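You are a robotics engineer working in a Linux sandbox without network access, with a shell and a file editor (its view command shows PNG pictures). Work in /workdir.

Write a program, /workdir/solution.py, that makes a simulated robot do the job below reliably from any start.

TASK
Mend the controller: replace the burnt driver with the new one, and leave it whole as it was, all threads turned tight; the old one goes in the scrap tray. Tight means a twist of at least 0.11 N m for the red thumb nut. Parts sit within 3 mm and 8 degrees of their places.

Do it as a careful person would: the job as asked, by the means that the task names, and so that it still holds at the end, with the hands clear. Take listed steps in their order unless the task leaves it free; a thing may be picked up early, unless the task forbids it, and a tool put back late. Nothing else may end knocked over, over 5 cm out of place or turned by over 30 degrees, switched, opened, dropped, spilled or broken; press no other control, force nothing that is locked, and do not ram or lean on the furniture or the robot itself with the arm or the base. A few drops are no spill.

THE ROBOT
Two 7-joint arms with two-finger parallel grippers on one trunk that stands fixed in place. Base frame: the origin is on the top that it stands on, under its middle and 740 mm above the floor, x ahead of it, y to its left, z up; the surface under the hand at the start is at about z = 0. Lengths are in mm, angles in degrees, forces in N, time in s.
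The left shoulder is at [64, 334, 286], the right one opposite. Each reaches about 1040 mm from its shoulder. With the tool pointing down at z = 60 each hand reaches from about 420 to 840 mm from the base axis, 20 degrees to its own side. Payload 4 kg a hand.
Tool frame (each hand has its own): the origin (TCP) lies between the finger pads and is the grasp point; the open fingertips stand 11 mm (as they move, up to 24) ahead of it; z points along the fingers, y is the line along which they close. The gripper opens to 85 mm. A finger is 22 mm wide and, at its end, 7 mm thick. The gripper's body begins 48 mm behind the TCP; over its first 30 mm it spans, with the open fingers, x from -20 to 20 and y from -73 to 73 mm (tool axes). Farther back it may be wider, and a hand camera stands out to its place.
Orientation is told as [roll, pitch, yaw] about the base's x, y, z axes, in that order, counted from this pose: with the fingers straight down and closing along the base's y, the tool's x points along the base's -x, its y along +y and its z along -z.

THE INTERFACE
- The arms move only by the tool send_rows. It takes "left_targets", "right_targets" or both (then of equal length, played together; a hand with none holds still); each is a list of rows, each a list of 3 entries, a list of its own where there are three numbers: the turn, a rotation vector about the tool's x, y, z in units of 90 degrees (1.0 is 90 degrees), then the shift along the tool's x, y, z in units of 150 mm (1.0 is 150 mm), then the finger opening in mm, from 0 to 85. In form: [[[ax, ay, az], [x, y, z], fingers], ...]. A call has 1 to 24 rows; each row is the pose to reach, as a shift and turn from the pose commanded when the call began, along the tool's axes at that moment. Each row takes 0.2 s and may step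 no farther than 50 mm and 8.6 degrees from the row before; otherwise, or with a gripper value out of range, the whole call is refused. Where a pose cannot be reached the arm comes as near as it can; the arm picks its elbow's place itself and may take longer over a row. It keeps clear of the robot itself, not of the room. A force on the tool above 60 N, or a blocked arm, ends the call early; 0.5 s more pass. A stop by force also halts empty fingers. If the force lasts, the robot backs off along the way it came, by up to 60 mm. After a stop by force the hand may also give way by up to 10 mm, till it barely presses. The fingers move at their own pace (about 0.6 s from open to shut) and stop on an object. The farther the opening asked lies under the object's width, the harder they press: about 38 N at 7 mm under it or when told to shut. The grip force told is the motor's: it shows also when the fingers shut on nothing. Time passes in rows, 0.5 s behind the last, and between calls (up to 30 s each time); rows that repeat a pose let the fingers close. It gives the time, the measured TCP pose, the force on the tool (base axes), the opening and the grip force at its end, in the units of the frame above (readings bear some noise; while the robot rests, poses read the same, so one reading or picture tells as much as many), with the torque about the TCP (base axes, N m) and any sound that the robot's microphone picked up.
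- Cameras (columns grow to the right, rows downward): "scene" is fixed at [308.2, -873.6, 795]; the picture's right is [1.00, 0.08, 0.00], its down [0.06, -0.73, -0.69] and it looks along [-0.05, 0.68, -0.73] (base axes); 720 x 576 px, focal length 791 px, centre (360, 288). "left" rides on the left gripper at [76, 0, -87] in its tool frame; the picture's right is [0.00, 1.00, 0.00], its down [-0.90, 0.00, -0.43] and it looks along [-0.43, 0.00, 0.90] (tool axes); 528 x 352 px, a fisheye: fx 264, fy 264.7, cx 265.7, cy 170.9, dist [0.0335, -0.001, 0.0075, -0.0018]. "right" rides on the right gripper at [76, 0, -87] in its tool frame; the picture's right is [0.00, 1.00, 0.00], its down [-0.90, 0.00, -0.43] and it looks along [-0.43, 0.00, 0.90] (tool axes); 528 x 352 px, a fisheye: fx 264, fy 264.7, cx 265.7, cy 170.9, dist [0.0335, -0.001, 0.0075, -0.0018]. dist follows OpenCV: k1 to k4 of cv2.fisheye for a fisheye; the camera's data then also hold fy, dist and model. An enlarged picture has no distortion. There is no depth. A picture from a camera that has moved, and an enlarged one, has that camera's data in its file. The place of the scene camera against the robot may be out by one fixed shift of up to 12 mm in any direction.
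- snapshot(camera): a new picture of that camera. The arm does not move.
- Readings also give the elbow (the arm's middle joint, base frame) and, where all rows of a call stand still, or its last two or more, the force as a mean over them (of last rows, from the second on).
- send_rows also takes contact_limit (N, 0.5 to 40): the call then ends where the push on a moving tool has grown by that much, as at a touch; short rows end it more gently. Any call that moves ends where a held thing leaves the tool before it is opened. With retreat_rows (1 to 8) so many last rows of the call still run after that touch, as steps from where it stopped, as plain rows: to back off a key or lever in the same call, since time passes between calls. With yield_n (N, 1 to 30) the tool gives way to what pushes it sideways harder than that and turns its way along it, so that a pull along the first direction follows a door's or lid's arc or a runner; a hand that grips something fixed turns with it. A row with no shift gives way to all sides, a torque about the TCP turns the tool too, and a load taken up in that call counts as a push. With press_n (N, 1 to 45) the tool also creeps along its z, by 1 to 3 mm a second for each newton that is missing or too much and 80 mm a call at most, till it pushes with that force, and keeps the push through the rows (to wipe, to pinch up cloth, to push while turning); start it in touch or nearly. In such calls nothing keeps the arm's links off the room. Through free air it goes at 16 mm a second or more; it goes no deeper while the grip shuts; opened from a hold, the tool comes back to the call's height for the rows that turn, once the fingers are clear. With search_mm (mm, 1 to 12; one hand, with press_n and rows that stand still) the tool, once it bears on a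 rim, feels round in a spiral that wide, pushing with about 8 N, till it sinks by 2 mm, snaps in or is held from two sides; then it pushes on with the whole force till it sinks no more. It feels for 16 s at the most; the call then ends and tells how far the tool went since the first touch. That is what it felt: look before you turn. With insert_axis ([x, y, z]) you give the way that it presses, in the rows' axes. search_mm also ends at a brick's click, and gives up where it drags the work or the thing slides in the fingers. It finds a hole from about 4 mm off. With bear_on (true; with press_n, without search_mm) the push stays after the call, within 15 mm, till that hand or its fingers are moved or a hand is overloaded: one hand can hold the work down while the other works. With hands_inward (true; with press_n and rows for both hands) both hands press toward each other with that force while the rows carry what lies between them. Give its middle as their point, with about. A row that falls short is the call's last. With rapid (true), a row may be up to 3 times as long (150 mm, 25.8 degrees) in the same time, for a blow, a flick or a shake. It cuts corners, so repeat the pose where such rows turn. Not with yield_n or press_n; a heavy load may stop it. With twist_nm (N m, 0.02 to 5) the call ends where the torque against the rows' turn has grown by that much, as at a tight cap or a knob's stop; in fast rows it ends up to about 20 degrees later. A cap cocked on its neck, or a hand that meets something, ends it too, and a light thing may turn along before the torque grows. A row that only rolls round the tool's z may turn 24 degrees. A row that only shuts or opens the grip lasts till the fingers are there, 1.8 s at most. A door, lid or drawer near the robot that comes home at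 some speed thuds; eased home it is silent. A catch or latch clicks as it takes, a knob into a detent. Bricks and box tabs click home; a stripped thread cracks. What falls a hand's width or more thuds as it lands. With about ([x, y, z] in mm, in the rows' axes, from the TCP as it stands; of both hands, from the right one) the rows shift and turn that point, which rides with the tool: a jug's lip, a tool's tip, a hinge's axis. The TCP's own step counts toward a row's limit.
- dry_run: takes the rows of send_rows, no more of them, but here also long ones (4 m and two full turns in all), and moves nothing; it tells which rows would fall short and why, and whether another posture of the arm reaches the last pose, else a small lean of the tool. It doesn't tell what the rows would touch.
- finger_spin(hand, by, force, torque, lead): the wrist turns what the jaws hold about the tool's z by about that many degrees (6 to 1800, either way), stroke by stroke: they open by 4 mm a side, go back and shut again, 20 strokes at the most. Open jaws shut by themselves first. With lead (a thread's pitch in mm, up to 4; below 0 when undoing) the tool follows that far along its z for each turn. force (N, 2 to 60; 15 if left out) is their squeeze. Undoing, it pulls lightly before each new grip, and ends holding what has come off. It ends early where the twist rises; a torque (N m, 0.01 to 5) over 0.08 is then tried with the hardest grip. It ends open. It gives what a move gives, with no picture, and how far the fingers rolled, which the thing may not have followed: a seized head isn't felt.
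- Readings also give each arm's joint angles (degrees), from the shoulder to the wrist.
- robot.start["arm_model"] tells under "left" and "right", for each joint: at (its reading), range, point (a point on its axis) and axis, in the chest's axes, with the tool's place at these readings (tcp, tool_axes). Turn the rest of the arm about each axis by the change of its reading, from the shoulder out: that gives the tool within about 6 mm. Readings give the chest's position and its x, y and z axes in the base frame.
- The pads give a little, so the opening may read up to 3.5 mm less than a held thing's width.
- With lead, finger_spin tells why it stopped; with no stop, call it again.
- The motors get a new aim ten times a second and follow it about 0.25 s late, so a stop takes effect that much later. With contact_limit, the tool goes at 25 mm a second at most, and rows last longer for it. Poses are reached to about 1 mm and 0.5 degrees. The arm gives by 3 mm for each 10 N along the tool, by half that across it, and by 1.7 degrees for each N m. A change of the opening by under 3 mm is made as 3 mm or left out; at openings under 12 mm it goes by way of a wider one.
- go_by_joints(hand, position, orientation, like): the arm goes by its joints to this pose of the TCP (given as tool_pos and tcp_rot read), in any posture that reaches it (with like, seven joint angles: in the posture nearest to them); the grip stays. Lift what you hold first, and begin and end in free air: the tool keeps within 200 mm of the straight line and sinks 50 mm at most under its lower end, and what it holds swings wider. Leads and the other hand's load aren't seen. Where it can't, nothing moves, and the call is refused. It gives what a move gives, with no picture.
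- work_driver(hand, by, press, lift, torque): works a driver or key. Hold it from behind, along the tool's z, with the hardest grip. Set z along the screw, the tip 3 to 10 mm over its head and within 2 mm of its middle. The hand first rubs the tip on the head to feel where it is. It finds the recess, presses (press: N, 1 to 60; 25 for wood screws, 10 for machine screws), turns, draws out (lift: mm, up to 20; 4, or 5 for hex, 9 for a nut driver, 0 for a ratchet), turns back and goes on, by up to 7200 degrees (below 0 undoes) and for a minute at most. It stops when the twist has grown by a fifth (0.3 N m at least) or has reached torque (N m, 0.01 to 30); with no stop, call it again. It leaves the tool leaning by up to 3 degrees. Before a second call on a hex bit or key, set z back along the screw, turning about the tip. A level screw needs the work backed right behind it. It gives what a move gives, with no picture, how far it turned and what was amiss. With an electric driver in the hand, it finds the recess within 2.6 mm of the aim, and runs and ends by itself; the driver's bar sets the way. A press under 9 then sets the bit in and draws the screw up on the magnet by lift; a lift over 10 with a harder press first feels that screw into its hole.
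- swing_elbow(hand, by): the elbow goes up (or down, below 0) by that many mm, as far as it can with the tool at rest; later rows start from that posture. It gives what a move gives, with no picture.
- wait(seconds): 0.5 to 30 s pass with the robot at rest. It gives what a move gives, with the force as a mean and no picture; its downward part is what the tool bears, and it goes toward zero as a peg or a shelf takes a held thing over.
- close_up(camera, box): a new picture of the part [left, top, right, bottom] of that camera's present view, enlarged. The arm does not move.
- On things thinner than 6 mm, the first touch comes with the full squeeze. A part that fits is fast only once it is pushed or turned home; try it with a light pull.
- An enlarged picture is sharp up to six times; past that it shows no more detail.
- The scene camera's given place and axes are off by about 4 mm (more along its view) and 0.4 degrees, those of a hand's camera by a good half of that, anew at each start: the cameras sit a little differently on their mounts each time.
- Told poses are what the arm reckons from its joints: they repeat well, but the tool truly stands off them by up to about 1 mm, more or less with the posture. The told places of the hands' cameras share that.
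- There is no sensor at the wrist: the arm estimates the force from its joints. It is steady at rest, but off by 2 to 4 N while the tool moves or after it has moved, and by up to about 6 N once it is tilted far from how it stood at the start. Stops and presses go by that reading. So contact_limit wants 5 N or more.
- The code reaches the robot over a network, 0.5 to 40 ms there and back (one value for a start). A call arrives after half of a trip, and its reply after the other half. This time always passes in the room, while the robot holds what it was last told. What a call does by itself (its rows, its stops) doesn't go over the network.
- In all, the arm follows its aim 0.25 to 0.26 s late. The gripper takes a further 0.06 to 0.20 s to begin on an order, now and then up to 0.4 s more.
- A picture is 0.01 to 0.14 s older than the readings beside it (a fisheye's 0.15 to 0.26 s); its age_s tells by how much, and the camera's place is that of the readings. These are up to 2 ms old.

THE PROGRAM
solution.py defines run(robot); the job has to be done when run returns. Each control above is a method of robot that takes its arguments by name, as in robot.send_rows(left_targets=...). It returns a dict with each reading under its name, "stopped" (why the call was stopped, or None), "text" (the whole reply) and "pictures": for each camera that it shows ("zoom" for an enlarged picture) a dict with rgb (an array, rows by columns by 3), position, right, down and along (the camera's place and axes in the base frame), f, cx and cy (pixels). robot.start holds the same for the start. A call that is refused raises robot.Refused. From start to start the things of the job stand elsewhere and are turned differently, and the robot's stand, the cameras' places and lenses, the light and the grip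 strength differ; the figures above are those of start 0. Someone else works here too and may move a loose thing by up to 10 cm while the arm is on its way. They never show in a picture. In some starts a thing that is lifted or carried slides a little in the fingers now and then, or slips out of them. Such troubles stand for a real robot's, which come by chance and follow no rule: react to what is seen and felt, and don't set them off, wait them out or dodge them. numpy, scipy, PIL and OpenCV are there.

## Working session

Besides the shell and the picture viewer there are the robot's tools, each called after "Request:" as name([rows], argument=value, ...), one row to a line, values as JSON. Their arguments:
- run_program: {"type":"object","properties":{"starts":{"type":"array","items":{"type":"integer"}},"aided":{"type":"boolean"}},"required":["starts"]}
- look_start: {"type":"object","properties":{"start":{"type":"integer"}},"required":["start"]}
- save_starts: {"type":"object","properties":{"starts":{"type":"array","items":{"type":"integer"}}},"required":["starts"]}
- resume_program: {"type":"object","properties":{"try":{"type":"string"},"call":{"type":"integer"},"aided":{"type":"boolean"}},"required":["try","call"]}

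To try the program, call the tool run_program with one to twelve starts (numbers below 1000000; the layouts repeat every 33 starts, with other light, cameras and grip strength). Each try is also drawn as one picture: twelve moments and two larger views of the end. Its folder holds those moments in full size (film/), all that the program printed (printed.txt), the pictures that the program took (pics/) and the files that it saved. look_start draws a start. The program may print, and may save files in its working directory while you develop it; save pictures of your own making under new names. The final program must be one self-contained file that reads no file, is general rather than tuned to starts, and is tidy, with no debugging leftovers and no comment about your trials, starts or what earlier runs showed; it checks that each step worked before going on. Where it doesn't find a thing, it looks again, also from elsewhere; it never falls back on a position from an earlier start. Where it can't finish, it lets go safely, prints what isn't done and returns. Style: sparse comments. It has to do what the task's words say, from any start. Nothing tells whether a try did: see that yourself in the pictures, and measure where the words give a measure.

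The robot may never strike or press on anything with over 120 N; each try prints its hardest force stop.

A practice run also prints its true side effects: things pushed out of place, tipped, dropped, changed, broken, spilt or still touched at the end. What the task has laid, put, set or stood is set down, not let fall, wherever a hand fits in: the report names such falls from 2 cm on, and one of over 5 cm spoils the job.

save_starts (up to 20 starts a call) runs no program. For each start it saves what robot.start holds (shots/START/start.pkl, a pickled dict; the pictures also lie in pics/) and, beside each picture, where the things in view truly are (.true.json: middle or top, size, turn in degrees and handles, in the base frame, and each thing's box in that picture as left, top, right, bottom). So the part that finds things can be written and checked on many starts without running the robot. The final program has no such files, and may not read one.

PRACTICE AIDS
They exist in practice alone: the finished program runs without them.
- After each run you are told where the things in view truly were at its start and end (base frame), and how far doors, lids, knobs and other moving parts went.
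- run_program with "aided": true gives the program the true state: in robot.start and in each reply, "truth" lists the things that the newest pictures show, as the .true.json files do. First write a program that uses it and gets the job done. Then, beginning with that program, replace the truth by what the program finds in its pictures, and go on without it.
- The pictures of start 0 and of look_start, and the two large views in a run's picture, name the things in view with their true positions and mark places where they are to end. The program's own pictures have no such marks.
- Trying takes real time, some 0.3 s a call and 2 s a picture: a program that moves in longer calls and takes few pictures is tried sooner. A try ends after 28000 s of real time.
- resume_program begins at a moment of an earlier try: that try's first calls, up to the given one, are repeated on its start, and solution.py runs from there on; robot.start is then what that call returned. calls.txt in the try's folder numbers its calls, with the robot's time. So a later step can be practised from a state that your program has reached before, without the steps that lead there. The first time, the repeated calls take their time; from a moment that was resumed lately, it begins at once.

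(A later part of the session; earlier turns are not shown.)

```bash
cd /workdir && cat src/9_job.py
```

```text
STROKE_ROW = 22.5
STROKE_OPENING, TIGHTENING_GRIP = 29, 12
AIMS = np.array([(0, 0), (0, 0), (1, 0), (-1, 0), (0, 1), (0, -1)])


class Job(Rescue):
    """The steps of the repair. Each looks at how things stand, so it can be tried again."""

    def __init__(self, robot):
        super().__init__(robot)
        self.socket_x = self.hood_yaw = None
        self.slid = np.zeros(3)

    def survey(self):
        for arm in self.arms:
            arm.line(arm.frame_at(np.r_[arm.stance[:2], max(arm.stance[2], REST_HEIGHT), arm.stance[3], 0]))
            arm.settle()
        room = self.room
        views = [self.hand_view(arm) for arm in self.arms]
        scene = self.scene_view()
        for _ in range(4):
            leaflet, score = match(views + [scene], LEAFLET_PATTERN, (150, 0, 0), 700, range(0, 360, 4), 8)
            if score > 0.4:
                room.leaflet = leaflet
                break
            views.append(self.scout(room.cells[~room.table & (length(room.cells - (150, 0, 0)) < 450)]))
        room.place_walls()
        wanted = (self.controller, self.tray, self.spare)
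        for thing in wanted:
            thing.frame = self.spot(thing, views + [scene], 750)
        for thing in wanted:
            if thing.frame is None:
                self.locate(thing)
        self.refine_survey(scene)
        self.hood_yaw = self.controller.frame.yaw
        self.hood.frame = self.hood_seat()
        for nut in self.nuts:
            nut.frame = self.nut_seat(nut)

    def refine_survey(self, scene):
        """A hand's camera is better placed than the scene's, and tells by how much that one is out."""
        room, controller = self.room, self.controller
        view = self.scout(controller.frame(lattice((-110, 0, 110), (-110, 0, 110), 0)))
        near, far = (self.spot(controller, [one], 60) for one in (view, scene))
        controller.frame = near or controller.frame
        if near and far and apart(near, far) < 30:
            self.scene_shift += near.p - far.p
            scene.camera = scene.camera.shifted(near.p - far.p)
        if room.leaflet:
            yaws = room.leaflet.yaw + np.arange(-4, 5, 2)
            room.leaflet, _ = match([view, scene], LEAFLET_PATTERN, room.leaflet.p, 40, yaws)

    def hood_seat(self):
        """The hood goes back the way round that it came off."""
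        frame = self.controller.frame
        return level(*frame.p[:2], HOOD_SEAT, self.hood_yaw + wrap(frame.yaw - self.hood_yaw, 180))

    def nut_seat(self, nut):
        return self.hood_seat() @ level(nut.stud_x, 0, NUT_SEAT - HOOD_SEAT)

    def socket(self):
        return self.controller.frame @ level(self.socket_x, 0, DRIVER_SEAT)

    def stroke_room(self, arm, nut, seat):
        """The middle yaw and the half angle of the longest stroke that the arm can make, and its worth."""
        toward = bearing(seat.p - arm.shoulder) + 180
        for half in (67.5, 45, 33, 22.5):
            swept = np.linspace(-half, half, 9)
            yaws = toward + np.arange(half - 150, 151 - half, 10)
            places = lattice(*seat.p, np.add.outer(yaws, swept).ravel())
            stances, swings = holding_stances(places, (*nut.handle, 0, 0)), np.tile(0.8 * np.abs(swept) + 10, len(yaws))
            room = self.room.clearance(arm, stances, STROKE_OPENING, lean=2.5, swing=swings).reshape(-1, 9).min(1)
            room = np.minimum(room, self.rate(arm, nut, stances[4::9]))
            scores = np.minimum(room, 18) - np.abs(yaws - toward) / 20 - 100 * (room < 2)
            if scores.max() > -50:
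                return yaws[scores.argmax()], half, half / 3 + scores.max()
        return toward, 0, -np.inf

    def choose_stroke(self, nut, seat):
        choices = []
        for arm in self.arms:
            yaw, half, worth = self.stroke_room(arm, nut, seat)
            grip = np.array([*nut.handle, yaw - seat.yaw, 0])
            cramped = 8 * ramp(length(seat.p[:2] - arm.shoulder[:2]), 330, 230)
            effort = self.effort(arm, holding_stances(place_of(seat), grip))[0]
            choices.append((worth - cramped - effort / 2, arm, grip, half))
        worth, *choice = max(choices, key=lambda choice: choice[0])
        if np.isinf(worth):
            raise Trouble("neither hand has room to turn a thumb nut")
        return choice

    def stroke(self, arm, axis, half, rise, squeeze, **options):
        """Lets go of a nut, turns back, grips it and turns it from -half to half while it rises."""
        def sweep_to(begin, end, z_begin, z_end):
            n = int(max(np.ceil(abs(end - begin) / STROKE_ROW - 0.05), 1))
            steps = np.linspace((z_begin, begin), (z_end, end), n + 1)[1:]
            return [axis @ level(0, 0, z, turn) for z, turn in steps]

        now = axis.inverse() @ arm.frame
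        axis = arm.frame @ level(0, 0, -now.p[2], -now.yaw)
        back = sweep_to(now.yaw, -half, now.p[2], 0)
        forth = sweep_to(-half, half, 0, rise)
        frames = [arm.frame] + back + [back[-1]] * 2
        orders = [STROKE_OPENING] * (len(frames) - 1) + [squeeze]
        if options:
            return arm.send(frames, orders) or arm.send(forth, **options)
        return arm.send(frames + forth, orders + [squeeze] * len(forth))

    def centred(self, arm, nut, axis):
        """Opens the fingers and gives the axis for the next strokes, where the nut is seen to be."""
        # After letting go, the arm springs back to its aim only once it moves.
        arm.send([arm.frame, arm.frame.shifted(UP), arm.frame], [STROKE_OPENING] * 3)
        arm.settle(0.3)
        nut.frame = level(*axis.p[:2], nut.frame.p[2], nut.frame.yaw)
        if not self.measure(nut, arm, doubt=6) or apart(nut.frame, axis) > 6:
            arm.rise(HOVER)
            raise Trouble("a thumb nut is no longer between the fingers")
        axis = Frame(nut.frame(nut.handle), axis.R)
        arm.line(axis @ level(0, 0, 0, (axis.inverse() @ arm.frame).yaw))
        return axis

    def holds_fast(self, arm, nut, force):
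        """Tries to lift a gripped nut; tells whether its thread keeps it down."""
        height = arm.frame.p[2]
        return arm.rise(12, 1.5, contact_limit=force) and arm.grips(nut) and arm.frame.p[2] < height + 4

    def unscrew(self, nut):
        if not nut.fitted:
            return
        self.make_room()
        nut.frame = level(*self.nut_seat(nut).p[:2], nut.frame.p[2])
        arm, grip, half = self.approach(nut, lambda: self.choose_stroke(nut, nut.frame))
        self.go_down_to(arm, nut, grip)
        axis, height, turns = arm.frame, nut.frame.p[2] - NUT_SEAT, half / 180
        for count in range(1, int(13 / turns)):
            rise = np.clip(THREAD_LENGTH + 0.3 - height, 0, THREAD_PITCH * turns)
            self.stroke(arm, axis, half, rise, TIGHTENING_GRIP if count < 3 else nut.squeeze)
            height += THREAD_PITCH * turns
            axis, nut.frame = axis.shifted(rise * UP), nut.frame.shifted(rise * UP)
            if height > THREAD_LENGTH + 0.3 and arm.grips(nut):
                gripped = arm.frame
                if not arm.rise(12, 1.5, contact_limit=7) and arm.grips(nut):
                    arm.load, nut.held = nut, Frame(-np.array(nut.handle))
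                    return self.put_aside(arm)
                arm.fingers(STROKE_OPENING)
                arm.line(gripped)
            if count * turns % 1.5 < turns or not arm.grips(nut):
                axis = self.centred(arm, nut, axis)
        arm.fingers(nut.opening)
        raise Trouble("a thumb nut does not come off")

    def grip_hood(self):
        hood = self.hood
        hood.frame = self.hood_seat()
        arm, grip, _ = self.approach(hood, lambda: self.choose_grip(hood, None))
        self.controller.frame = hood.frame.shifted(-HOOD_SEAT * UP)
        self.go_down_to(arm, hood, grip)
        self.grasp(arm, hood)
        return arm

    def slide(self, shift):
        """Draws the controller over the table by its hood."""
        arm = self.grip_hood()
        start = arm.frame
        arm.line(start.shifted(shift), 4, contact_limit=25)
        motion = level(*(arm.frame.p - start.p)[:2])
        self.let_go(arm, self.hood.frame)
        self.carry_fitted(motion)
        self.controller.frame, self.slid = motion @ self.controller.frame, self.slid + motion.p

    def make_room(self):
        """Slides the controller a little if it stands where a nut cannot be turned."""
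        def worth(shift):
            return min(max(self.stroke_room(arm, nut, self.nut_seat(nut).shifted(shift))[2] for arm in self.arms)
                       for nut in self.nuts) - length(shift) / 2

        if np.isinf(worth(0 * UP)):
            outline = self.controller.frame(lattice(np.linspace(-78, 78, 5), (-42, 0, 42), 0))
            shifts = [far * heading(angle) for far in (35, 50, 70) for angle in range(0, 360, 30)]
            shifts = [shift for shift in shifts if self.room.bareness(outline + shift, self.controller).min() > 8]
            if shifts:
                self.slide(max(shifts, key=worth))

    def slide_back(self):
        if length(self.slid) > 20:
            self.slide(-self.slid * (1 - 12 / length(self.slid)))

    def take_off_hood(self):
        self.controller.pattern = HOODED_PATTERN
        if self.hood.fitted:
            arm = self.grip_hood()
            self.lift(arm)
            self.put_aside(arm)
        self.controller.pattern = OPEN_PATTERN

    def look_at_controller(self, arms, tours, yaw=None):
        for _ in range(5):
            arm, (stance,) = self.viewpoints(arms, self.controller.frame.p, tours, yaw)
            self.move(arm, stance, None if arm.load else 85)
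            # Only the open controller shows which way round it stands.
            if self.measure(self.controller, arm, either_way=self.socket_x is None):
                return arm
            arm.failed.append(stance)
            self.locate(self.controller, arm)
        raise Trouble("the controller cannot be made out")

    def find_burnt(self):
        arm = self.look_at_controller(self.arms, [[(45, 0)]])
        sinks = [self.controller.frame(lattice(x + np.linspace(-6, 6, 9), (-2, 2.5, 7), 40)) for x in SOCKETS_X]
        view = arm.picture(np.vstack(sinks), border=30)
        purple = np.array([votes([view], "purple", sink).mean() for sink in sinks])
        if np.sort(purple)[1] - purple.min() < 0.5:
            raise Trouble("no driver looks burnt")
        self.socket_x = SOCKETS_X[purple.argmin()]

    def tray_goals(self):
        return dict.fromkeys(self.arms, turned_places(self.tray.frame(lattice((-20, 0, 20), 0, 4)), 30))

    def pull_burnt(self):
        burnt, controller = self.burnt, self.controller
        for _ in range(5):
            burnt.frame = self.socket()
            arm, grip, _ = self.choose_grip(burnt, self.tray_goals())
            self.hover(arm, holding_stances(place_of(burnt.frame), grip)[0], burnt.opening)
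            if not self.measure(controller, arm, doubt=-15):
                self.locate(controller, arm)
            elif apart(self.socket(), burnt.frame) < 6:
                burnt.frame = self.socket()
                self.go_down_to(arm, burnt, grip)
                self.grasp(arm, burnt)
                self.lift(arm)
                controller.filled.remove(self.socket_x)
                return arm
        raise Trouble("the controller cannot be made out")

    def take_burnt(self):
        if self.socket_x in self.controller.filled:
            return self.pull_burnt()
        if self.burnt.astray:
            self.seek(self.burnt)
            return self.pick_fallen(self.burnt, self.tray_goals())
        return self.fetch(self.burnt, self.tray_goals())

    def scrap_burnt(self):
        burnt, arm = self.burnt, self.take_burnt()
        for _ in range(6):
            places = self.tray_goals()[arm]
            stances = holding_stances(places, stance_of(burnt.held.inverse()))
            room = self.rate(arm, burnt, stances)
            if room.max() <= 0:
                self.put_aside(arm, self.takers(burnt, self.tray_goals()))
                arm = self.take_burnt()
                continue
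            best = (np.minimum(room, 15) - self.effort(arm, stances) - 100 * (room <= 0)).argmax()
            self.hover(arm, stances[best], height=TRAVEL_HEIGHT - stances[best, 2])
            expected = self.tray.frame
            self.locate(self.tray, arm)
            if apart(self.tray.frame, expected) < 10:
                return self.set_down(arm, level(*places[best]).shifted(self.tray.frame.p - expected.p))
        raise Trouble("the scrap tray cannot be reached")

    def bring_over(self, arm, stance, height, doubt):
        """Carries the load over its place on the controller, following that if it has moved."""
        for _ in range(5):
            expected = stance()
            self.hover(arm, expected, height=height)
            if not self.measure(self.controller, arm, doubt):
                self.find_again(self.controller, arm)
            elif length(stance()[:2] - expected[:2]) < 6:
                return self.measure_held(arm)
        raise Trouble("the controller cannot be made out")

    def touch_socket(self, arm, aim):
        """Sets the driver's pins on the socket, until one picture shows both in line."""
        for start in (7, 2, 2, 2):
            if self.lower(arm, self.socket() @ level(*aim, PIN_LENGTH), start, force=5, beyond=8) < -4:
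                return
            self.measure_both(arm, self.socket()(lattice((-34, 34), (-24, 42), 0)), DRIVER_SEAT + PIN_LENGTH)
            if np.abs((self.socket().inverse() @ arm.frame @ self.spare.held).p[:2] - aim).max() < 0.45:
                return

    def fit_spare(self):
        spare, controller = self.spare, self.controller
        arm = self.fetch(spare, dict.fromkeys(self.arms, place_of(self.socket())))
        self.bring_over(arm, lambda: self.holding_at(arm, self.socket()), 50, -15)
        arm.line(arm.frame_at(self.holding_at(arm, self.socket())).shifted(26 * UP))
        arm.rise(-13, 5, contact_limit=8)
        for aim in AIMS * 0.8:
            self.touch_socket(arm, aim)
            arm.rise(-PIN_LENGTH - 18, 1.5, contact_limit=27)
            self.check_hold(arm)
            if "snap" in arm.reply["text"]:
                break
            arm.rise(3)
        else:
            arm.rise(30)
            raise Trouble("the new driver does not go in")
        controller.filled.append(self.socket_x)
        self.let_go(arm, self.socket())
        self.measure(controller, arm, doubt=-15)

    def put_on_hood(self):
        hood = self.hood
        arm = self.fetch(hood, dict.fromkeys(self.arms, place_of(self.hood_seat())))
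        known = self.controller.frame
        self.look_at_controller([arm], [[(35, -115)], [(35, 115)]], self.holding_at(arm, self.hood_seat())[3])
        if apart(known, self.controller.frame) < 9 and abs(wrap(known.yaw - self.controller.frame.yaw)) < 3:
            self.controller.frame = known
        self.hover(arm, self.holding_at(arm, self.hood_seat()), height=60)
        self.measure_both(arm, (arm.frame @ hood.held)(hood.box(10)))
        short = self.lower(arm, self.hood_seat().shifted(18 * UP), start=38, force=7, beyond=0, step=5)
        for aim in AIMS * 1.5 if short < 3 else ():
            self.measure_both(arm, (arm.frame @ hood.held)(hood.box(15)))
            if self.lower(arm, self.hood_seat() @ level(*aim), start=17, force=8) < 2.5:
                self.controller.pattern = HOODED_PATTERN
                return self.let_go(arm, self.hood_seat())
            arm.line(arm.frame.shifted((HOOD_SEAT + 18 - (arm.frame @ hood.held).p[2]) * UP))
        arm.rise(50)
        raise Trouble("the hood does not go on")

    def start_nut(self, arm, nut):
        """Turns a nut onto its stud under a light push, and keeps hold of it until it stands a light pull."""
        def stance():
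            seat = self.nut_seat(nut)
            return np.r_[seat(nut.handle), self.stroke_room(arm, nut, seat)[0], 0]

        for aim in AIMS * 1.5:
            self.bring_over(arm, stance, 30, 0)
            nut.held = Frame(nut.held.p)
            start = level(*self.find_stud(arm, self.nut_seat(nut)) + (*aim, THREAD_LENGTH), arm.stance[3])
            self.lower(arm, start, start=9, force=5)
            for stir, turns in ((0, range(7, 29, 7)), (1.2, range(3, 43, 3))):
                stirred = [stir * heading(10 * turn) * (turn < turns[-1]) for turn in turns]
                arm.send([arm.frame @ level(*shift, -turn) for shift, turn in zip(stirred, turns)], press_n=5)
                self.check_hold(arm)
                if (arm.frame @ nut.held).p[2] < start.p[2] + 1:
                    break
            if self.holds_fast(arm, nut, 5):
                nut.frame, nut.held, arm.load = start, None, None
                return
        raise Trouble("a thumb nut does not go over its stud")

    def screw_on(self, nut):
        self.make_room()
        if not nut.fitted:
            arm = self.choose_stroke(nut, self.nut_seat(nut))[0]
            self.fetch(nut, {arm: turned_places(self.nut_seat(nut).p)})
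            self.start_nut(arm, nut)
        else:
            arm, grip, _ = self.approach(nut, lambda: self.choose_stroke(nut, nut.frame))
            self.go_down_to(arm, nut, grip)
        yaw, half, _ = self.stroke_room(arm, nut, nut.frame)
        axis = self.centred(arm, nut, arm.frame_at(np.r_[nut.frame(nut.handle), yaw, 0]))
        turns, stops = max(half, STROKE_ROW) / 180, 0
        for count in range(1, int(9 / turns)):
            rise = -np.clip(nut.frame.p[2] - NUT_SEAT, 0, THREAD_PITCH * turns)
            stops = stops + 1 if self.stroke(arm, axis, -180 * turns, rise, TIGHTENING_GRIP, twist_nm=0.25) else 0
            if stops < 2:
                axis, nut.frame = axis.shifted(rise * UP), nut.frame.shifted(rise * UP)
            if count * turns % 1.5 < turns or stops or not arm.grips(nut):
                axis = self.centred(arm, nut, axis)
            if stops >= 2 and nut.frame.p[2] < NUT_SEAT + 1.2 and self.nip_up(arm, nut, axis):
                arm.fingers(nut.opening)
                return arm.rise(HOVER)
            if stops >= 5:
                break
        arm.fingers(nut.opening)
        arm.rise(HOVER)
        self.unscrew(nut)
        raise Trouble("a thumb nut does not run down its thread")

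    def nip_up(self, arm, nut, axis):
        """Twists a seated nut until the fingers slip, and lets go without easing back; tells whether it is tight."""
        begin = axis @ level(0, 0, 0, STROKE_ROW)
        arm.send(arm.spaced([begin, begin @ level(0, 0, 0, -8)]))
        idle = arm.read("wrist_torque")[2]
        arm.fingers(TIGHTENING_GRIP)
        twists = []
        for _ in range(5):
            arm.send([arm.frame @ level(0, 0, 0, -turn) for turn in (3.5, 7)])
            twists.append(arm.read("wrist_torque")[2] - idle)
        tight = arm.grips(nut) and sorted(twists)[-2] > TIGHT
        arm.fingers(STROKE_OPENING)
        return tight

    def withdraw(self):
        work = np.array([(*thing.frame.p, 90) for thing in self.things if thing.frame] or [(0, 0, 0, 0)])
        for arm in sorted(self.arms, key=lambda arm: arm.frame.p[2]):
            self.rest(arm, work)

    def steps(self):
        first, second = self.nuts
        return [("find the parts", self.survey),
                ("take off the first thumb nut", lambda: self.unscrew(first)),
                ("take off the second thumb nut", lambda: self.unscrew(second)),
                ("take off the hood", self.take_off_hood),
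                ("find the burnt driver", self.find_burnt),
                ("put the burnt driver in the scrap tray", self.scrap_burnt),
                ("fit the new driver", self.fit_spare),
                ("put the hood back", self.put_on_hood),
                ("tighten the second thumb nut", lambda: self.screw_on(second)),
                ("tighten the first thumb nut", lambda: self.screw_on(first)),
                ("slide the controller back", self.slide_back),
                ("take the hands away", self.withdraw)]

    def tidy_up(self):
        """After trouble: sets down what is held and picks up what has fallen."""
        for arm in self.arms:
            self.check_hold(arm)
            if arm.load:
                self.put_aside(arm)
        for thing in self.things:
            if thing.astray and thing is not self.burnt:
                self.retrieve(thing)

    def attempt(self, name, step):
        for arm in self.arms:
            arm.failed = []
        for _ in range(6):
            try:
                self.tidy_up()
                step()
                return True
            except (Trouble, self.robot.Refused) as trouble:
                print(f"{name}: {trouble}")
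        return False

    def give_up(self):
        """Eases any load down where it is, lets go and takes the hands away."""
        try:
            for arm in self.arms:
                if arm.load:
                    while arm.frame.p[2] > 5 and not arm.rise(-min(arm.frame.p[2] - 4, 70), 3, contact_limit=8):
                        pass
                    self.let_go(arm, arm.frame @ arm.load.held)
                elif arm.read("finger_force") > 5:
                    arm.fingers(min(arm.read("opening") + 12, 85))
            self.withdraw()
        except (Trouble, self.robot.Refused) as trouble:
            print(f"letting go: {trouble}")


def run(robot):
    job = Job(robot)
    steps = job.steps()
    while steps and job.attempt(*steps[0]):
        steps.pop(0)
    if steps:
        job.give_up()
    print("Not done: " + "; ".join(name for name, _ in steps) if steps else "The controller is mended.")
```

```bash
cd /workdir/dev && cat fake.py | head -70; ls ../runs | awk -F_ '{print $1}' | uniq -c | tail -12; ls ../runs | grep -E '^02[1347]' | tr '\n' ' '
```

```text
"""Offline planner test: perfect arm and sight, from a state saved after the survey."""
import sys,time,glob; sys.path.insert(0,'/workdir/dev')
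from ov import *
import sol
class FR:
    class Refused(Exception): pass
    clock=0
def reply(a):
    f=a.frame; m,top,_=a.elbow_circle(f(WRIST*UP)); r=dict(a.reply); s=a.side
    r.update({s+'_tool_pos':f(TCP),s+'_tcp_rot':Rotation.from_matrix(f.R).as_euler('xyz',degrees=True),s+'_elbow':m+top,s+'_opening':a.order,'stopped':None,'text':'snap pop',s+'_wrist_force':[0,0,0],s+'_wrist_torque':[0,0,0]}); a.reply=r
def send(a,frames,orders=None,**o):
    assert len(frames)<=24
    a.frame=frames[-1]; a.order=(orders or [a.order])[-1]; FR.clock+=.2*len(frames)+.5; reply(a)
    return 'twist' if 'twist_nm' in o and a.frame.p[2]<62.7 else None
Arm.send=send; Arm.grips=lambda a,t: True; Arm.raise_elbow=lambda *a: None
class Fake(Job):
    def scene_view(s): pass
    def hand_view(s,a): pass
    def calibrate(s,a): pass
    def measure(s,*a,**k): return True
    def measure_held(s,*a,**k): return True
    def locate(s,*a): pass
    def spot(s,*a): pass
    def measure_both(s,*a): pass
    def find_stud(s,arm,seat): return seat.p
    def holds_fast(s,*a): return True
    def nip_up(s,*a): return True
    def touch_socket(s,arm,aim): pass
    def find_burnt(s): s.look_at_controller(s.arms,[[(45,0)]]); s.socket_x=s.which
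    def lower(s,arm,frame,*a,**k): arm.line(arm.frame_at(s.holding_at(arm,frame))); return 0
    def let_go(s,arm,frame):
        s.moves.append(f'{arm.load.name[:1]}{arm.side[0].upper()}({arm.frame.p[0]:.0f},{arm.frame.p[1]:.0f})'); Job.let_go(s,arm,frame)
def load(d,which=0.0):
    fs=sorted(glob.glob(f'/workdir/runs/{d}/state_*.pkl'),key=lambda f:int(f.split('_')[-1][:-4]))
    o=state(fs[1]); FR.start=pickle.load(open(f'/workdir/shots/{int(d.split("start")[1])%33}/start.pkl','rb')); j=Fake(FR); j.which=which; j.moves=[]
    for a,b in zip(j.arms,o.arms):
        for k in ('frame','reply','order','mount'): setattr(a,k,getattr(b,k))
    for a,b in zip(j.things,o.things): a.frame=b.frame
    for k in ('table','bare','seen','leaflet','walls','rim'): setattr(j.room,k,getattr(o.room,k))
    j.hood_yaw=j.controller.frame.yaw; j.hood.frame=j.hood_seat()
    return j
def sim(j,verbose=False):
    FR.clock=0; t=time.process_time()
    for name,step in j.steps()[1:]:
        try: step()
        except Trouble as e:
            if verbose: raise
            return f'FAIL {name}: {e} '+' '.join(j.moves)
    return f'ok {FR.clock:.0f}s cpu {time.process_time()-t:.0f} '+' '.join(j.moves)
if __name__=='__main__':
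    for d in sys.argv[1:]: print(d,sim(load(d)),flush=True)
      2 017
      1 018
      1 019
      1 020
      8 021
      1 022
     12 023
     12 024
      1 025
      6 026
     12 027
      6 028
021_start0 021_start2 021_start27 021_start3 021_start4 021_start5 021_start7 021_start8 023_start10 023_start11 023_start12 023_start13 023_start14 023_start15 023_start16 023_start17 023_start18 023_start19 023_start21 023_start9 024_start1 024_start22 024_start23 024_start24 024_start25 024_start26 024_start28 024_start29 024_start3 024_start30 024_start31 024_start32 027_start0 027_start1 027_start13 027_start15 027_start16 027_start17 027_start18 027_start22 027_start25 027_start31 027_start32 027_start5 
```

```bash
cd /workdir/dev && A="027_start0 027_start1 021_start2 024_start3 021_start4 027_start5 021_start7 021_start8 023_start9 023_start10 023_start11 023_start12 027_start13 023_start14 027_start15 027_start16"; B="027_start17 027_start18 023_start19 023_start21 027_start22 024_start23 024_start24 027_start25 024_start26 021_start27 024_start28 024_start29 024_start30 027_start31 027_start32"; echo "$A" > A.txt; echo "$B" > B.txt; export OMP_NUM_THREADS=1 OPENBLAS_NUM_THREADS=1; (python3 fake.py $A > /tmp/fa.txt 2>&1 &) ; python3 fake.py $B > /tmp/fb.txt 2>&1; sleep 45; cut -c1-200 /tmp/fa.txt /tmp/fb.txt
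```

```text
027_start0 ok 432s cpu 5 tL(240,-54) tL(366,-162) hL(492,-252) bL(339,-300) nR(209,-173) hL(210,-176)
027_start1 ok 486s cpu 8 hL(88,-124) tL(204,-126) tL(240,-54) hL(222,-270) bL(179,50) nR(258,146) nL(86,-123) hL(88,-124) hL(88,-146)
021_start2 ok 426s cpu 4 tR(384,324) tL(420,414) hL(420,540) bL(171,100) nL(293,416) hL(296,415)
024_start3 ok 439s cpu 5 tL(312,-288) tL(78,-180) hL(-30,-162) bL(98,-90) bR(395,-383) nL(204,-236) hL(202,-237)
021_start4 ok 418s cpu 4 tR(276,162) tR(258,54) hR(258,288) bR(227,-62) nR(128,139) hR(128,136)
027_start5 ok 404s cpu 3 tR(456,270) tR(222,234) hR(204,378) bR(119,125) nR(329,297) hR(327,296)
021_start7 ok 422s cpu 3 tL(240,-36) tL(258,-198) hL(240,90) bR(69,129) nR(140,-91) hR(138,-92)
021_start8 ok 393s cpu 3 tR(258,18) tR(222,90) hR(258,-162) bR(89,147) nR(144,-43) hR(142,-44)
023_start9 ok 442s cpu 7 tL(222,-108) tL(276,-360) hL(114,-126) bR(382,-404) nR(241,-502) nR(272,-243) hL(272,-245)
023_start10 ok 442s cpu 6 tL(240,54) tL(240,-216) hL(132,-180) bL(27,103) nR(242,146) nR(184,-52) hL(182,-54)
023_start11 ok 443s cpu 6 tL(240,-72) tL(276,-162) hL(222,36) bL(312,-87) bR(383,-392) nL(104,-136) hL(103,-138)
023_start12 ok 437s cpu 4 tL(258,-144) tL(330,-324) hL(168,-108) bL(328,-180) bR(407,-371) nL(228,-302) hL(230,-302)
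027_start13 ok 422s cpu 8 tR(330,90) tR(168,126) hR(348,-90) bR(224,-10) nR(260,92) nR(266,231) hR(264,230)
023_start14 ok 408s cpu 7 tR(294,234) tR(348,90) hR(294,342) bR(253,-5) nR(368,182) nR(206,147) hR(205,145)
027_start15 ok 425s cpu 7 tL(330,-108) tL(294,-342) hL(222,-54) bR(383,-403) nR(456,-250) nR(291,-213) hR(290,-215)
027_start16 ok 451s cpu 9 tL(312,-180) tL(240,-126) hL(150,-108) bL(403,-268) bR(415,-375) nR(404,-268) nL(249,-272) hL(248,-274)
027_start17 ok 442s cpu 8 tL(312,-216) tL(258,-144) hL(438,-252) bL(345,-329) nR(184,-108) nL(209,-262) hL(207,-264)
027_start18 ok 415s cpu 3 tL(366,-324) tL(222,-54) hL(132,-72) bL(200,-358) nR(280,-202) hR(278,-203)
023_start19 ok 405s cpu 4 tR(276,108) tR(348,162) hR(312,324) bR(210,-35) nR(198,192) hR(199,190)
023_start21 ok 442s cpu 8 tR(240,216) tL(366,540) hL(456,486) bL(85,96) nL(274,558) nL(291,408) hL(294,406)
027_start22 ok 407s cpu 3 tL(258,-126) tL(222,-54) hL(-30,-162) bL(310,-288) nL(154,-183) hL(152,-184)
024_start23 ok 473s cpu 5 tL(294,-252) tL(258,-342) hL(6,-162) bL(134,-35) bR(411,-373) nL(185,-201) hL(183,-202)
024_start24 ok 428s cpu 4 tR(312,-198) tL(366,-270) hL(42,-144) bL(247,-300) nR(198,-107) hL(196,-108)
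027_start25 ok 400s cpu 3 tR(330,126) tR(348,324) hR(348,0) bR(90,123) nR(248,203) hR(250,202)
024_start26 ok 410s cpu 5 tR(240,234) tR(240,-18) hR(204,-126) bR(17,129) nR(240,326) nR(180,140) hR(178,138)
021_start27 ok 411s cpu 4 tR(294,288) tR(330,54) hR(348,-126) bR(227,-54) nR(238,173) hR(236,172)
024_start28 ok 434s cpu 4 tL(276,-126) tR(258,-54) hR(420,-288) bR(306,-251) nR(128,-89) hR(128,-92)
024_start29 ok 417s cpu 4 tL(276,-162) tL(240,-270) hL(6,-162) bL(354,-260) nR(154,-124) hL(156,-124)
024_start30 ok 430s cpu 3 tL(276,-108) tL(330,-162) hL(6,-162) bL(305,-277) nL(204,-232) nL(164,-93) hL(162,-94)
027_start31 ok 459s cpu 8 tR(384,306) tL(438,414) hL(384,594) bL(311,254) bR(170,143) nL(301,415) hL(304,414)
027_start32 ok 424s cpu 7 hR(134,151) tR(294,36) tR(294,324) hR(240,-90) bR(268,159) nR(132,152) hR(134,151) hR(122,171)
```

Request:
run_program(starts=[1,13,35,36,37,40,41,42,43,44,45,47], aided=true)

```text
start 1: the program ran to its end; ended at 757 s after 402 calls; force stops 0; side effects: none; picture: runs/029_start1/film.png
truly, at the start (base frame, mm): plotter controller middle [90.0, -158.0, 33.0], turned 83.0 degrees; fan hood middle [90.0, -158.0, 36.0], turned 83.0 degrees; driver middle [5.0, 143.0, 11.0], turned 101.0 degrees; red thumb nut middle [84.0, -214.0, 63.0], turned 83.0 degrees; red thumb nut middle [97.0, -103.0, 63.0], turned 83.0 degrees; scrap tray top [181.0, 57.0, 4.0], turned 124.0 degrees; scrap tray middle [181.0, 57.0, 14.0], turned 124.0 degrees; spares holder middle [155.0, 215.0, 6.0], turned 90.0 degrees
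truly, at the end (base frame, mm): plotter controller middle [92.0, -142.0, 33.0], turned 82.0 degrees; fan hood middle [92.0, -142.0, 36.0], turned 82.0 degrees; driver middle [87.0, -173.0, 34.0], turned 82.0 degrees; driver middle [96.0, -110.0, 34.0], turned 82.0 degrees; driver middle [92.0, -142.0, 32.0], turned 82.0 degrees; red thumb nut middle [84.0, -197.0, 63.0], turned -111.0 degrees; red thumb nut middle [99.0, -86.0, 63.0], turned -116.0 degrees; burnt driver middle [171.0, 76.0, 15.0], turned 90.0 degrees; scrap tray top [181.0, 57.0, 4.0], turned 124.0 degrees; scrap tray middle [181.0, 57.0, 14.0], turned 124.0 degrees; leaflet middle [-204.0, 135.0, 133.0], turned 103.0 degrees
The controller is mended.

start 13: the program ran to its end; ended at 659 s after 332 calls; force stops 0; side effects: none; picture: runs/029_start13/film.png
truly, at the start (base frame, mm): plotter controller middle [263.0, 233.0, 33.0], turned -81.0 degrees; fan hood middle [263.0, 233.0, 36.0], turned -81.0 degrees; driver middle [150.0, 268.0, 11.0], turned -115.0 degrees; red thumb nut middle [255.0, 289.0, 63.0], turned -81.0 degrees; red thumb nut middle [272.0, 178.0, 63.0], turned -81.0 degrees; scrap tray top [196.0, -17.0, 4.0], turned -172.0 degrees; leaflet middle [494.0, 161.0, 133.0], turned -84.0 degrees; scrap tray middle [196.0, -17.0, 14.0], turned -172.0 degrees; spares holder middle [95.0, -65.0, 6.0], turned -90.0 degrees
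truly, at the end (base frame, mm): plotter controller middle [264.0, 233.0, 33.0], turned -80.0 degrees; fan hood middle [264.0, 233.0, 36.0], turned -80.0 degrees; driver middle [264.0, 233.0, 32.0], turned -80.0 degrees; red thumb nut middle [255.0, 288.0, 63.0], turned 68.0 degrees; red thumb nut middle [274.0, 178.0, 63.0], turned 47.0 degrees; burnt driver middle [217.0, -13.0, 15.0], turned -90.0 degrees; scrap tray top [196.0, -17.0, 4.0], turned -172.0 degrees; scrap tray middle [196.0, -17.0, 14.0], turned -172.0 degrees; spares holder middle [95.0, -65.0, 6.0], turned -90.0 degrees
The controller is mended.

start 35: the program ran to its end; ended at 710 s after 331 calls; force stops 0; side effects: none; picture: runs/029_start35/film.png
truly, at the start (base frame, mm): plotter controller middle [297.0, 413.0, 33.0], turned -115.0 degrees; fan hood middle [297.0, 413.0, 36.0], turned -115.0 degrees; driver middle [250.0, 174.0, 11.0], turned -141.0 degrees; red thumb nut middle [321.0, 463.0, 63.0], turned -115.0 degrees; red thumb nut middle [273.0, 362.0, 63.0], turned -115.0 degrees; scrap tray top [156.0, 125.0, 4.0], turned 115.0 degrees; leaflet middle [388.0, 79.0, 133.0], turned -130.0 degrees; scrap tray middle [156.0, 125.0, 14.0], turned 115.0 degrees
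truly, at the end (base frame, mm): plotter controller middle [297.0, 413.0, 33.0], turned -116.0 degrees; fan hood middle [298.0, 413.0, 36.0], turned -115.0 degrees; red thumb nut middle [321.0, 463.0, 63.0], turned -39.0 degrees; red thumb nut middle [273.0, 362.0, 63.0], turned -68.0 degrees; burnt driver middle [161.0, 103.0, 15.0], turned 150.0 degrees; scrap tray top [156.0, 125.0, 4.0], turned 115.0 degrees; leaflet middle [388.0, 79.0, 133.0], turned -130.0 degrees; scrap tray middle [156.0, 125.0, 14.0], turned 115.0 degrees
The controller is mended.

start 36: the program ran to its end; ended at 731 s after 371 calls; force stops 0; side effects: none; picture: runs/029_start36/film.png
truly, at the start (base frame, mm): plotter controller middle [199.0, -236.0, 33.0], turned -77.0 degrees; fan hood middle [199.0, -236.0, 36.0], turned -77.0 degrees; driver middle [276.0, -358.0, 11.0], turned -27.0 degrees; red thumb nut middle [186.0, -182.0, 63.0], turned -77.0 degrees; red thumb nut middle [211.0, -291.0, 63.0], turned -77.0 degrees; scrap tray top [404.0, -403.0, 4.0], turned 115.0 degrees; leaflet middle [371.0, -123.0, 133.0], turned -46.0 degrees; scrap tray middle [404.0, -403.0, 14.0], turned 115.0 degrees; spares holder middle [325.0, -474.0, 6.0], turned -45.0 degrees
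truly, at the end (base frame, mm): plotter controller middle [199.0, -236.0, 33.0], turned -77.0 degrees; fan hood middle [199.0, -236.0, 36.0], turned -77.0 degrees; driver middle [199.0, -237.0, 32.0], turned -77.0 degrees; red thumb nut middle [186.0, -182.0, 63.0], turned 53.0 degrees; red thumb nut middle [211.0, -291.0, 63.0], turned 59.0 degrees; burnt driver middle [398.0, -386.0, 15.0], turned -61.0 degrees; scrap tray top [404.0, -403.0, 4.0], turned 115.0 degrees; leaflet middle [371.0, -123.0, 133.0], turned -46.0 degrees
The controller is mended.

start 37: the program ran to its end; ended at 672 s after 345 calls; force stops 0; side effects: none; picture: runs/029_start37/film.png
truly, at the start (base frame, mm): plotter controller middle [132.0, 133.0, 33.0], turned -163.0 degrees; fan hood middle [132.0, 133.0, 36.0], turned -163.0 degrees; driver middle [157.0, 38.0, 11.0], turned 28.0 degrees; red thumb nut middle [186.0, 149.0, 63.0], turned -163.0 degrees; red thumb nut middle [79.0, 117.0, 63.0], turned -163.0 degrees; scrap tray top [225.0, -75.0, 4.0], turned -90.0 degrees; leaflet middle [472.0, 164.0, 133.0], turned -77.0 degrees; scrap tray middle [225.0, -75.0, 14.0], turned -90.0 degrees; spares holder middle [95.0, -65.0, 6.0], turned -90.0 degrees
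truly, at the end (base frame, mm): plotter controller middle [133.0, 130.0, 33.0], turned -162.0 degrees; fan hood middle [133.0, 129.0, 36.0], turned -162.0 degrees; driver middle [133.0, 130.0, 32.0], turned -162.0 degrees; red thumb nut middle [186.0, 147.0, 63.0], turned -139.0 degrees; red thumb nut middle [80.0, 112.0, 63.0], turned -18.0 degrees; burnt driver middle [224.0, -53.0, 15.0], turned 180.0 degrees; scrap tray top [225.0, -75.0, 4.0], turned -90.0 degrees; spares holder middle [95.0, -65.0, 6.0], turned -90.0 degrees; scrap tray middle [225.0, -75.0, 14.0], turned -90.0 degrees
The controller is mended.

start 40: the program ran to its end; ended at 656 s after 343 calls; force stops 0; side effects: none; picture: runs/029_start40/film.png
truly, at the start (base frame, mm): plotter controller middle [136.0, -90.0, 33.0], turned 101.0 degrees; fan hood middle [136.0, -90.0, 36.0], turned 101.0 degrees; driver middle [133.0, 37.0, 11.0], turned 151.0 degrees; red thumb nut middle [147.0, -145.0, 63.0], turned 101.0 degrees; red thumb nut middle [126.0, -35.0, 63.0], turned 101.0 degrees; scrap tray top [50.0, 126.0, 4.0], turned -173.0 degrees; spares holder middle [155.0, 215.0, 6.0], turned 90.0 degrees
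truly, at the end (base frame, mm): plotter controller middle [137.0, -90.0, 33.0], turned 101.0 degrees; fan hood middle [136.0, -91.0, 36.0], turned 101.0 degrees; driver middle [137.0, -91.0, 32.0], turned 101.0 degrees; red thumb nut middle [147.0, -145.0, 63.0], turned -128.0 degrees; red thumb nut middle [126.0, -35.0, 63.0], turned -81.0 degrees; scrap tray top [50.0, 126.0, 4.0], turned -173.0 degrees; scrap tray middle [50.0, 126.0, 14.0], turned -173.0 degrees; leaflet middle [-212.0, -1.0, 133.0], turned 107.0 degrees; spares holder middle [155.0, 215.0, 6.0], turned 90.0 degrees
The controller is mended.

start 41: the program ran to its end; ended at 669 s after 346 calls; force stops 0; side effects: none; picture: runs/029_start41/film.png
truly, at the start (base frame, mm): plotter controller middle [143.0, -44.0, 33.0], turned 104.0 degrees; fan hood middle [143.0, -44.0, 36.0], turned 104.0 degrees; driver middle [225.0, 201.0, 11.0], turned -91.0 degrees; red thumb nut middle [156.0, -98.0, 63.0], turned 104.0 degrees; red thumb nut middle [129.0, 10.0, 63.0], turned 104.0 degrees; scrap tray top [55.0, 150.0, 4.0], turned 2.0 degrees; spares holder middle [155.0, 215.0, 6.0], turned 90.0 degrees
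truly, at the end (base frame, mm): plotter controller middle [143.0, -47.0, 33.0], turned 104.0 degrees; fan hood middle [143.0, -47.0, 36.0], turned 104.0 degrees; driver middle [143.0, -47.0, 32.0], turned 104.0 degrees; red thumb nut middle [157.0, -101.0, 63.0], turned 18.0 degrees; red thumb nut middle [129.0, 8.0, 63.0], turned -86.0 degrees; burnt driver middle [74.0, 152.0, 15.0], turned 120.0 degrees; scrap tray top [55.0, 150.0, 4.0], turned 2.0 degrees; scrap tray middle [55.0, 150.0, 14.0], turned 2.0 degrees; spares holder middle [155.0, 215.0, 6.0], turned 90.0 degrees; leaflet middle [-191.0, -75.0, 133.0], turned 90.0 degrees
The controller is mended.

start 42: the program ran to its end; ended at 764 s after 369 calls; force stops 0; side effects: none; picture: runs/029_start42/film.png
truly, at the start (base frame, mm): plotter controller middle [269.0, -243.0, 33.0], turned -19.0 degrees; fan hood middle [269.0, -243.0, 36.0], turned -19.0 degrees; driver middle [189.0, -385.0, 11.0], turned -34.0 degrees; red thumb nut middle [216.0, -224.0, 63.0], turned -19.0 degrees; red thumb nut middle [322.0, -261.0, 63.0], turned -19.0 degrees; scrap tray top [393.0, -383.0, 4.0], turned -120.0 degrees; leaflet middle [451.0, -126.0, 133.0], turned -45.0 degrees; scrap tray middle [393.0, -383.0, 14.0], turned -120.0 degrees; spares holder middle [325.0, -474.0, 6.0], turned -45.0 degrees
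truly, at the end (base frame, mm): plotter controller middle [269.0, -244.0, 33.0], turned -19.0 degrees; fan hood middle [269.0, -244.0, 36.0], turned -19.0 degrees; driver middle [269.0, -244.0, 32.0], turned -19.0 degrees; red thumb nut middle [216.0, -225.0, 63.0], turned 122.0 degrees; red thumb nut middle [321.0, -262.0, 63.0], turned 103.0 degrees; burnt driver middle [384.0, -400.0, 15.0], turned -60.0 degrees; scrap tray top [393.0, -383.0, 4.0], turned -120.0 degrees; leaflet middle [451.0, -126.0, 133.0], turned -45.0 degrees
The controller is mended.

start 43: the program ran to its end; ended at 695 s after 353 calls; force stops 0; side effects: none; picture: runs/029_start43/film.png
truly, at the start (base frame, mm): plotter controller middle [184.0, -52.0, 33.0], turned 137.0 degrees; fan hood middle [184.0, -52.0, 36.0], turned 137.0 degrees; driver middle [22.0, -236.0, 11.0], turned -90.0 degrees; red thumb nut middle [225.0, -90.0, 63.0], turned 137.0 degrees; red thumb nut middle [143.0, -14.0, 63.0], turned 137.0 degrees; scrap tray top [25.0, 125.0, 4.0], turned 90.0 degrees; spares holder middle [155.0, 115.0, 6.0], turned 90.0 degrees
truly, at the end (base frame, mm): plotter controller middle [184.0, -52.0, 33.0], turned 138.0 degrees; fan hood middle [185.0, -52.0, 36.0], turned 138.0 degrees; driver middle [185.0, -52.0, 32.0], turned 138.0 degrees; red thumb nut middle [226.0, -90.0, 63.0], turned 62.0 degrees; red thumb nut middle [143.0, -15.0, 63.0], turned -80.0 degrees; burnt driver middle [26.0, 125.0, 15.0], turned 180.0 degrees; scrap tray top [25.0, 125.0, 4.0], turned 90.0 degrees; spares holder middle [155.0, 115.0, 6.0], turned 90.0 degrees; scrap tray middle [25.0, 125.0, 14.0], turned 90.0 degrees
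The controller is mended.

start 44: the program ran to its end; ended at 537 s after 316 calls; force stops 0; side effects: none; picture: runs/029_start44/film.png
truly, at the start (base frame, mm): plotter controller middle [101.0, -138.0, 33.0], turned -20.0 degrees; fan hood middle [101.0, -138.0, 36.0], turned -20.0 degrees; driver middle [306.0, -275.0, 11.0], turned -89.0 degrees; red thumb nut middle [48.0, -119.0, 63.0], turned -20.0 degrees; red thumb nut middle [153.0, -157.0, 63.0], turned -20.0 degrees; scrap tray top [366.0, -371.0, 4.0], turned -54.0 degrees; leaflet middle [521.0, -66.0, 133.0], turned -43.0 degrees; spares holder middle [325.0, -474.0, 6.0], turned -45.0 degrees; scrap tray middle [366.0, -371.0, 14.0], turned -54.0 degrees
truly, at the end (base frame, mm): plotter controller middle [101.0, -138.0, 33.0], turned -20.0 degrees; fan hood middle [203.0, -30.0, 28.0], turned 2.0 degrees; driver middle [71.0, -127.0, 34.0], turned -20.0 degrees; driver middle [131.0, -149.0, 34.0], turned -20.0 degrees; driver middle [101.0, -138.0, 32.0], turned -20.0 degrees; red thumb nut middle [257.0, -145.0, 7.0], turned 149.0 degrees; red thumb nut middle [240.0, -68.0, 7.0], turned 121.0 degrees; burnt driver middle [356.0, -356.0, 15.0], turned 0.0 degrees; scrap tray top [366.0, -371.0, 4.0], turned -54.0 degrees
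put the hood back: the hood slipped out
put the hood back: the hood is nowhere to be seen
put the hood back: the hood cannot be made out
put the hood back: the hood cannot be made out
put the hood back: the hood cannot be made out
put the hood back: the hood cannot be made out
Not done: put the hood back; tighten the second thumb nut; tighten the first thumb nut; slide the controller b

start 45: the program ran to its end; ended at 742 s after 361 calls; force stops 0; side effects: none; picture: runs/029_start45/film.png
truly, at the start (base frame, mm): plotter controller middle [233.0, -301.0, 33.0], turned -94.0 degrees; fan hood middle [233.0, -301.0, 36.0], turned -94.0 degrees; driver middle [375.0, -263.0, 11.0], turned 28.0 degrees; red thumb nut middle [236.0, -245.0, 63.0], turned -94.0 degrees; red thumb nut middle [229.0, -356.0, 63.0], turned -94.0 degrees; scrap tray top [424.0, -389.0, 4.0], turned -45.0 degrees; leaflet middle [447.0, -87.0, 133.0], turned -56.0 degrees; spares holder middle [325.0, -474.0, 6.0], turned -45.0 degrees; scrap tray middle [424.0, -389.0, 14.0], turned -45.0 degrees
truly, at the end (base frame, mm): plotter controller middle [232.0, -301.0, 33.0], turned -94.0 degrees; fan hood middle [231.0, -301.0, 36.0], turned -94.0 degrees; driver middle [232.0, -301.0, 32.0], turned -94.0 degrees; red thumb nut middle [236.0, -245.0, 63.0], turned 53.0 degrees; red thumb nut middle [228.0, -357.0, 63.0], turned 120.0 degrees; burnt driver middle [409.0, -378.0, 15.0], turned 180.0 degrees; scrap tray top [424.0, -389.0, 4.0], turned -45.0 degrees
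The controller is mended.

start 47: the program ran to its end; ended at 670 s after 358 calls; force stops 0; side effects: none; picture: runs/029_start47/film.png
truly, at the start (base frame, mm): plotter controller middle [202.0, 142.0, 33.0], turned -19.0 degrees; fan hood middle [202.0, 142.0, 36.0], turned -19.0 degrees; driver middle [36.0, 81.0, 11.0], turned -158.0 degrees; red thumb nut middle [149.0, 160.0, 63.0], turned -19.0 degrees; red thumb nut middle [256.0, 124.0, 63.0], turned -19.0 degrees; scrap tray top [240.0, -26.0, 4.0], turned 65.0 degrees; leaflet middle [500.0, 22.0, 133.0], turned -98.0 degrees; scrap tray middle [240.0, -26.0, 14.0], turned 65.0 degrees
truly, at the end (base frame, mm): plotter controller middle [202.0, 138.0, 33.0], turned -19.0 degrees; fan hood middle [202.0, 138.0, 36.0], turned -19.0 degrees; driver middle [202.0, 138.0, 32.0], turned -19.0 degrees; red thumb nut middle [149.0, 156.0, 63.0], turned 135.0 degrees; red thumb nut middle [255.0, 120.0, 63.0], turned 34.0 degrees; burnt driver middle [248.0, -11.0, 15.0], turned -30.0 degrees; scrap tray top [240.0, -26.0, 4.0], turned 65.0 degrees; scrap tray middle [240.0, -26.0, 14.0], turned 65.0 degrees; spares holder middle [95.0, -165.0, 6.0], turned -90.0 degrees
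The controller is mended.
```

```bash
cd /workdir && grep -n -E "PRINT|=====" runs/029_start44/log.txt | cut -c1-150; cat dev/lg.py
```

```text
1:===== find the parts
20:===== take off the first thumb nut
78:===== take off the second thumb nut
136:===== take off the hood
155:===== find the burnt driver
161:===== put the burnt driver in the scrap tray
181:===== fit the new driver
219:===== put the hood back
231:PRINT put the hood back: the hood slipped out
266:PRINT put the hood back: the hood is nowhere to be seen
330:PRINT put the hood back: the hood cannot be made out
377:PRINT put the hood back: the hood cannot be made out
407:PRINT put the hood back: the hood cannot be made out
441:PRINT put the hood back: the hood cannot be made out
443:PRINT Not done: put the hood back; tighten the second thumb nut; tighten the first thumb nut; slide the controller back; take the hands away
import sys,re,glob
# lg.py run from to [things] [-q]
a=sys.argv[1:]; d=glob.glob(f'/workdir/runs/*{a[0]}')[-1] if not a[0].startswith('runs') else a[0]
lo,hi=int(a[1]),int(a[2]); th=a[3] if len(a)>3 else ''; n=0
for l in open(d+'/log.txt'):
    l=l.rstrip(); m=re.match(r'#(\d+)',l)
    if m: n=int(m[1])
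    if not lo<=n<=hi: continue
    if 'TRUE' in l:
        h,t=l.split('TRUE'); l=h.split()[0]+' '+' '.join(h.split()[-2:])+' '+'|'.join(x.strip() for x in t.split('|') if x.strip()[:1] in th and x.strip())
    if '-q' not in a: l=re.sub(r' q( -?\d+){7}','',l)
    l=re.sub(r"\{'(\w)\w+': ([\d.]+)\}",r'\1\2',l); l=l.replace('_PATTERN','').replace(' t0.0','').replace('  ',' ')
    print(l[:200])
```

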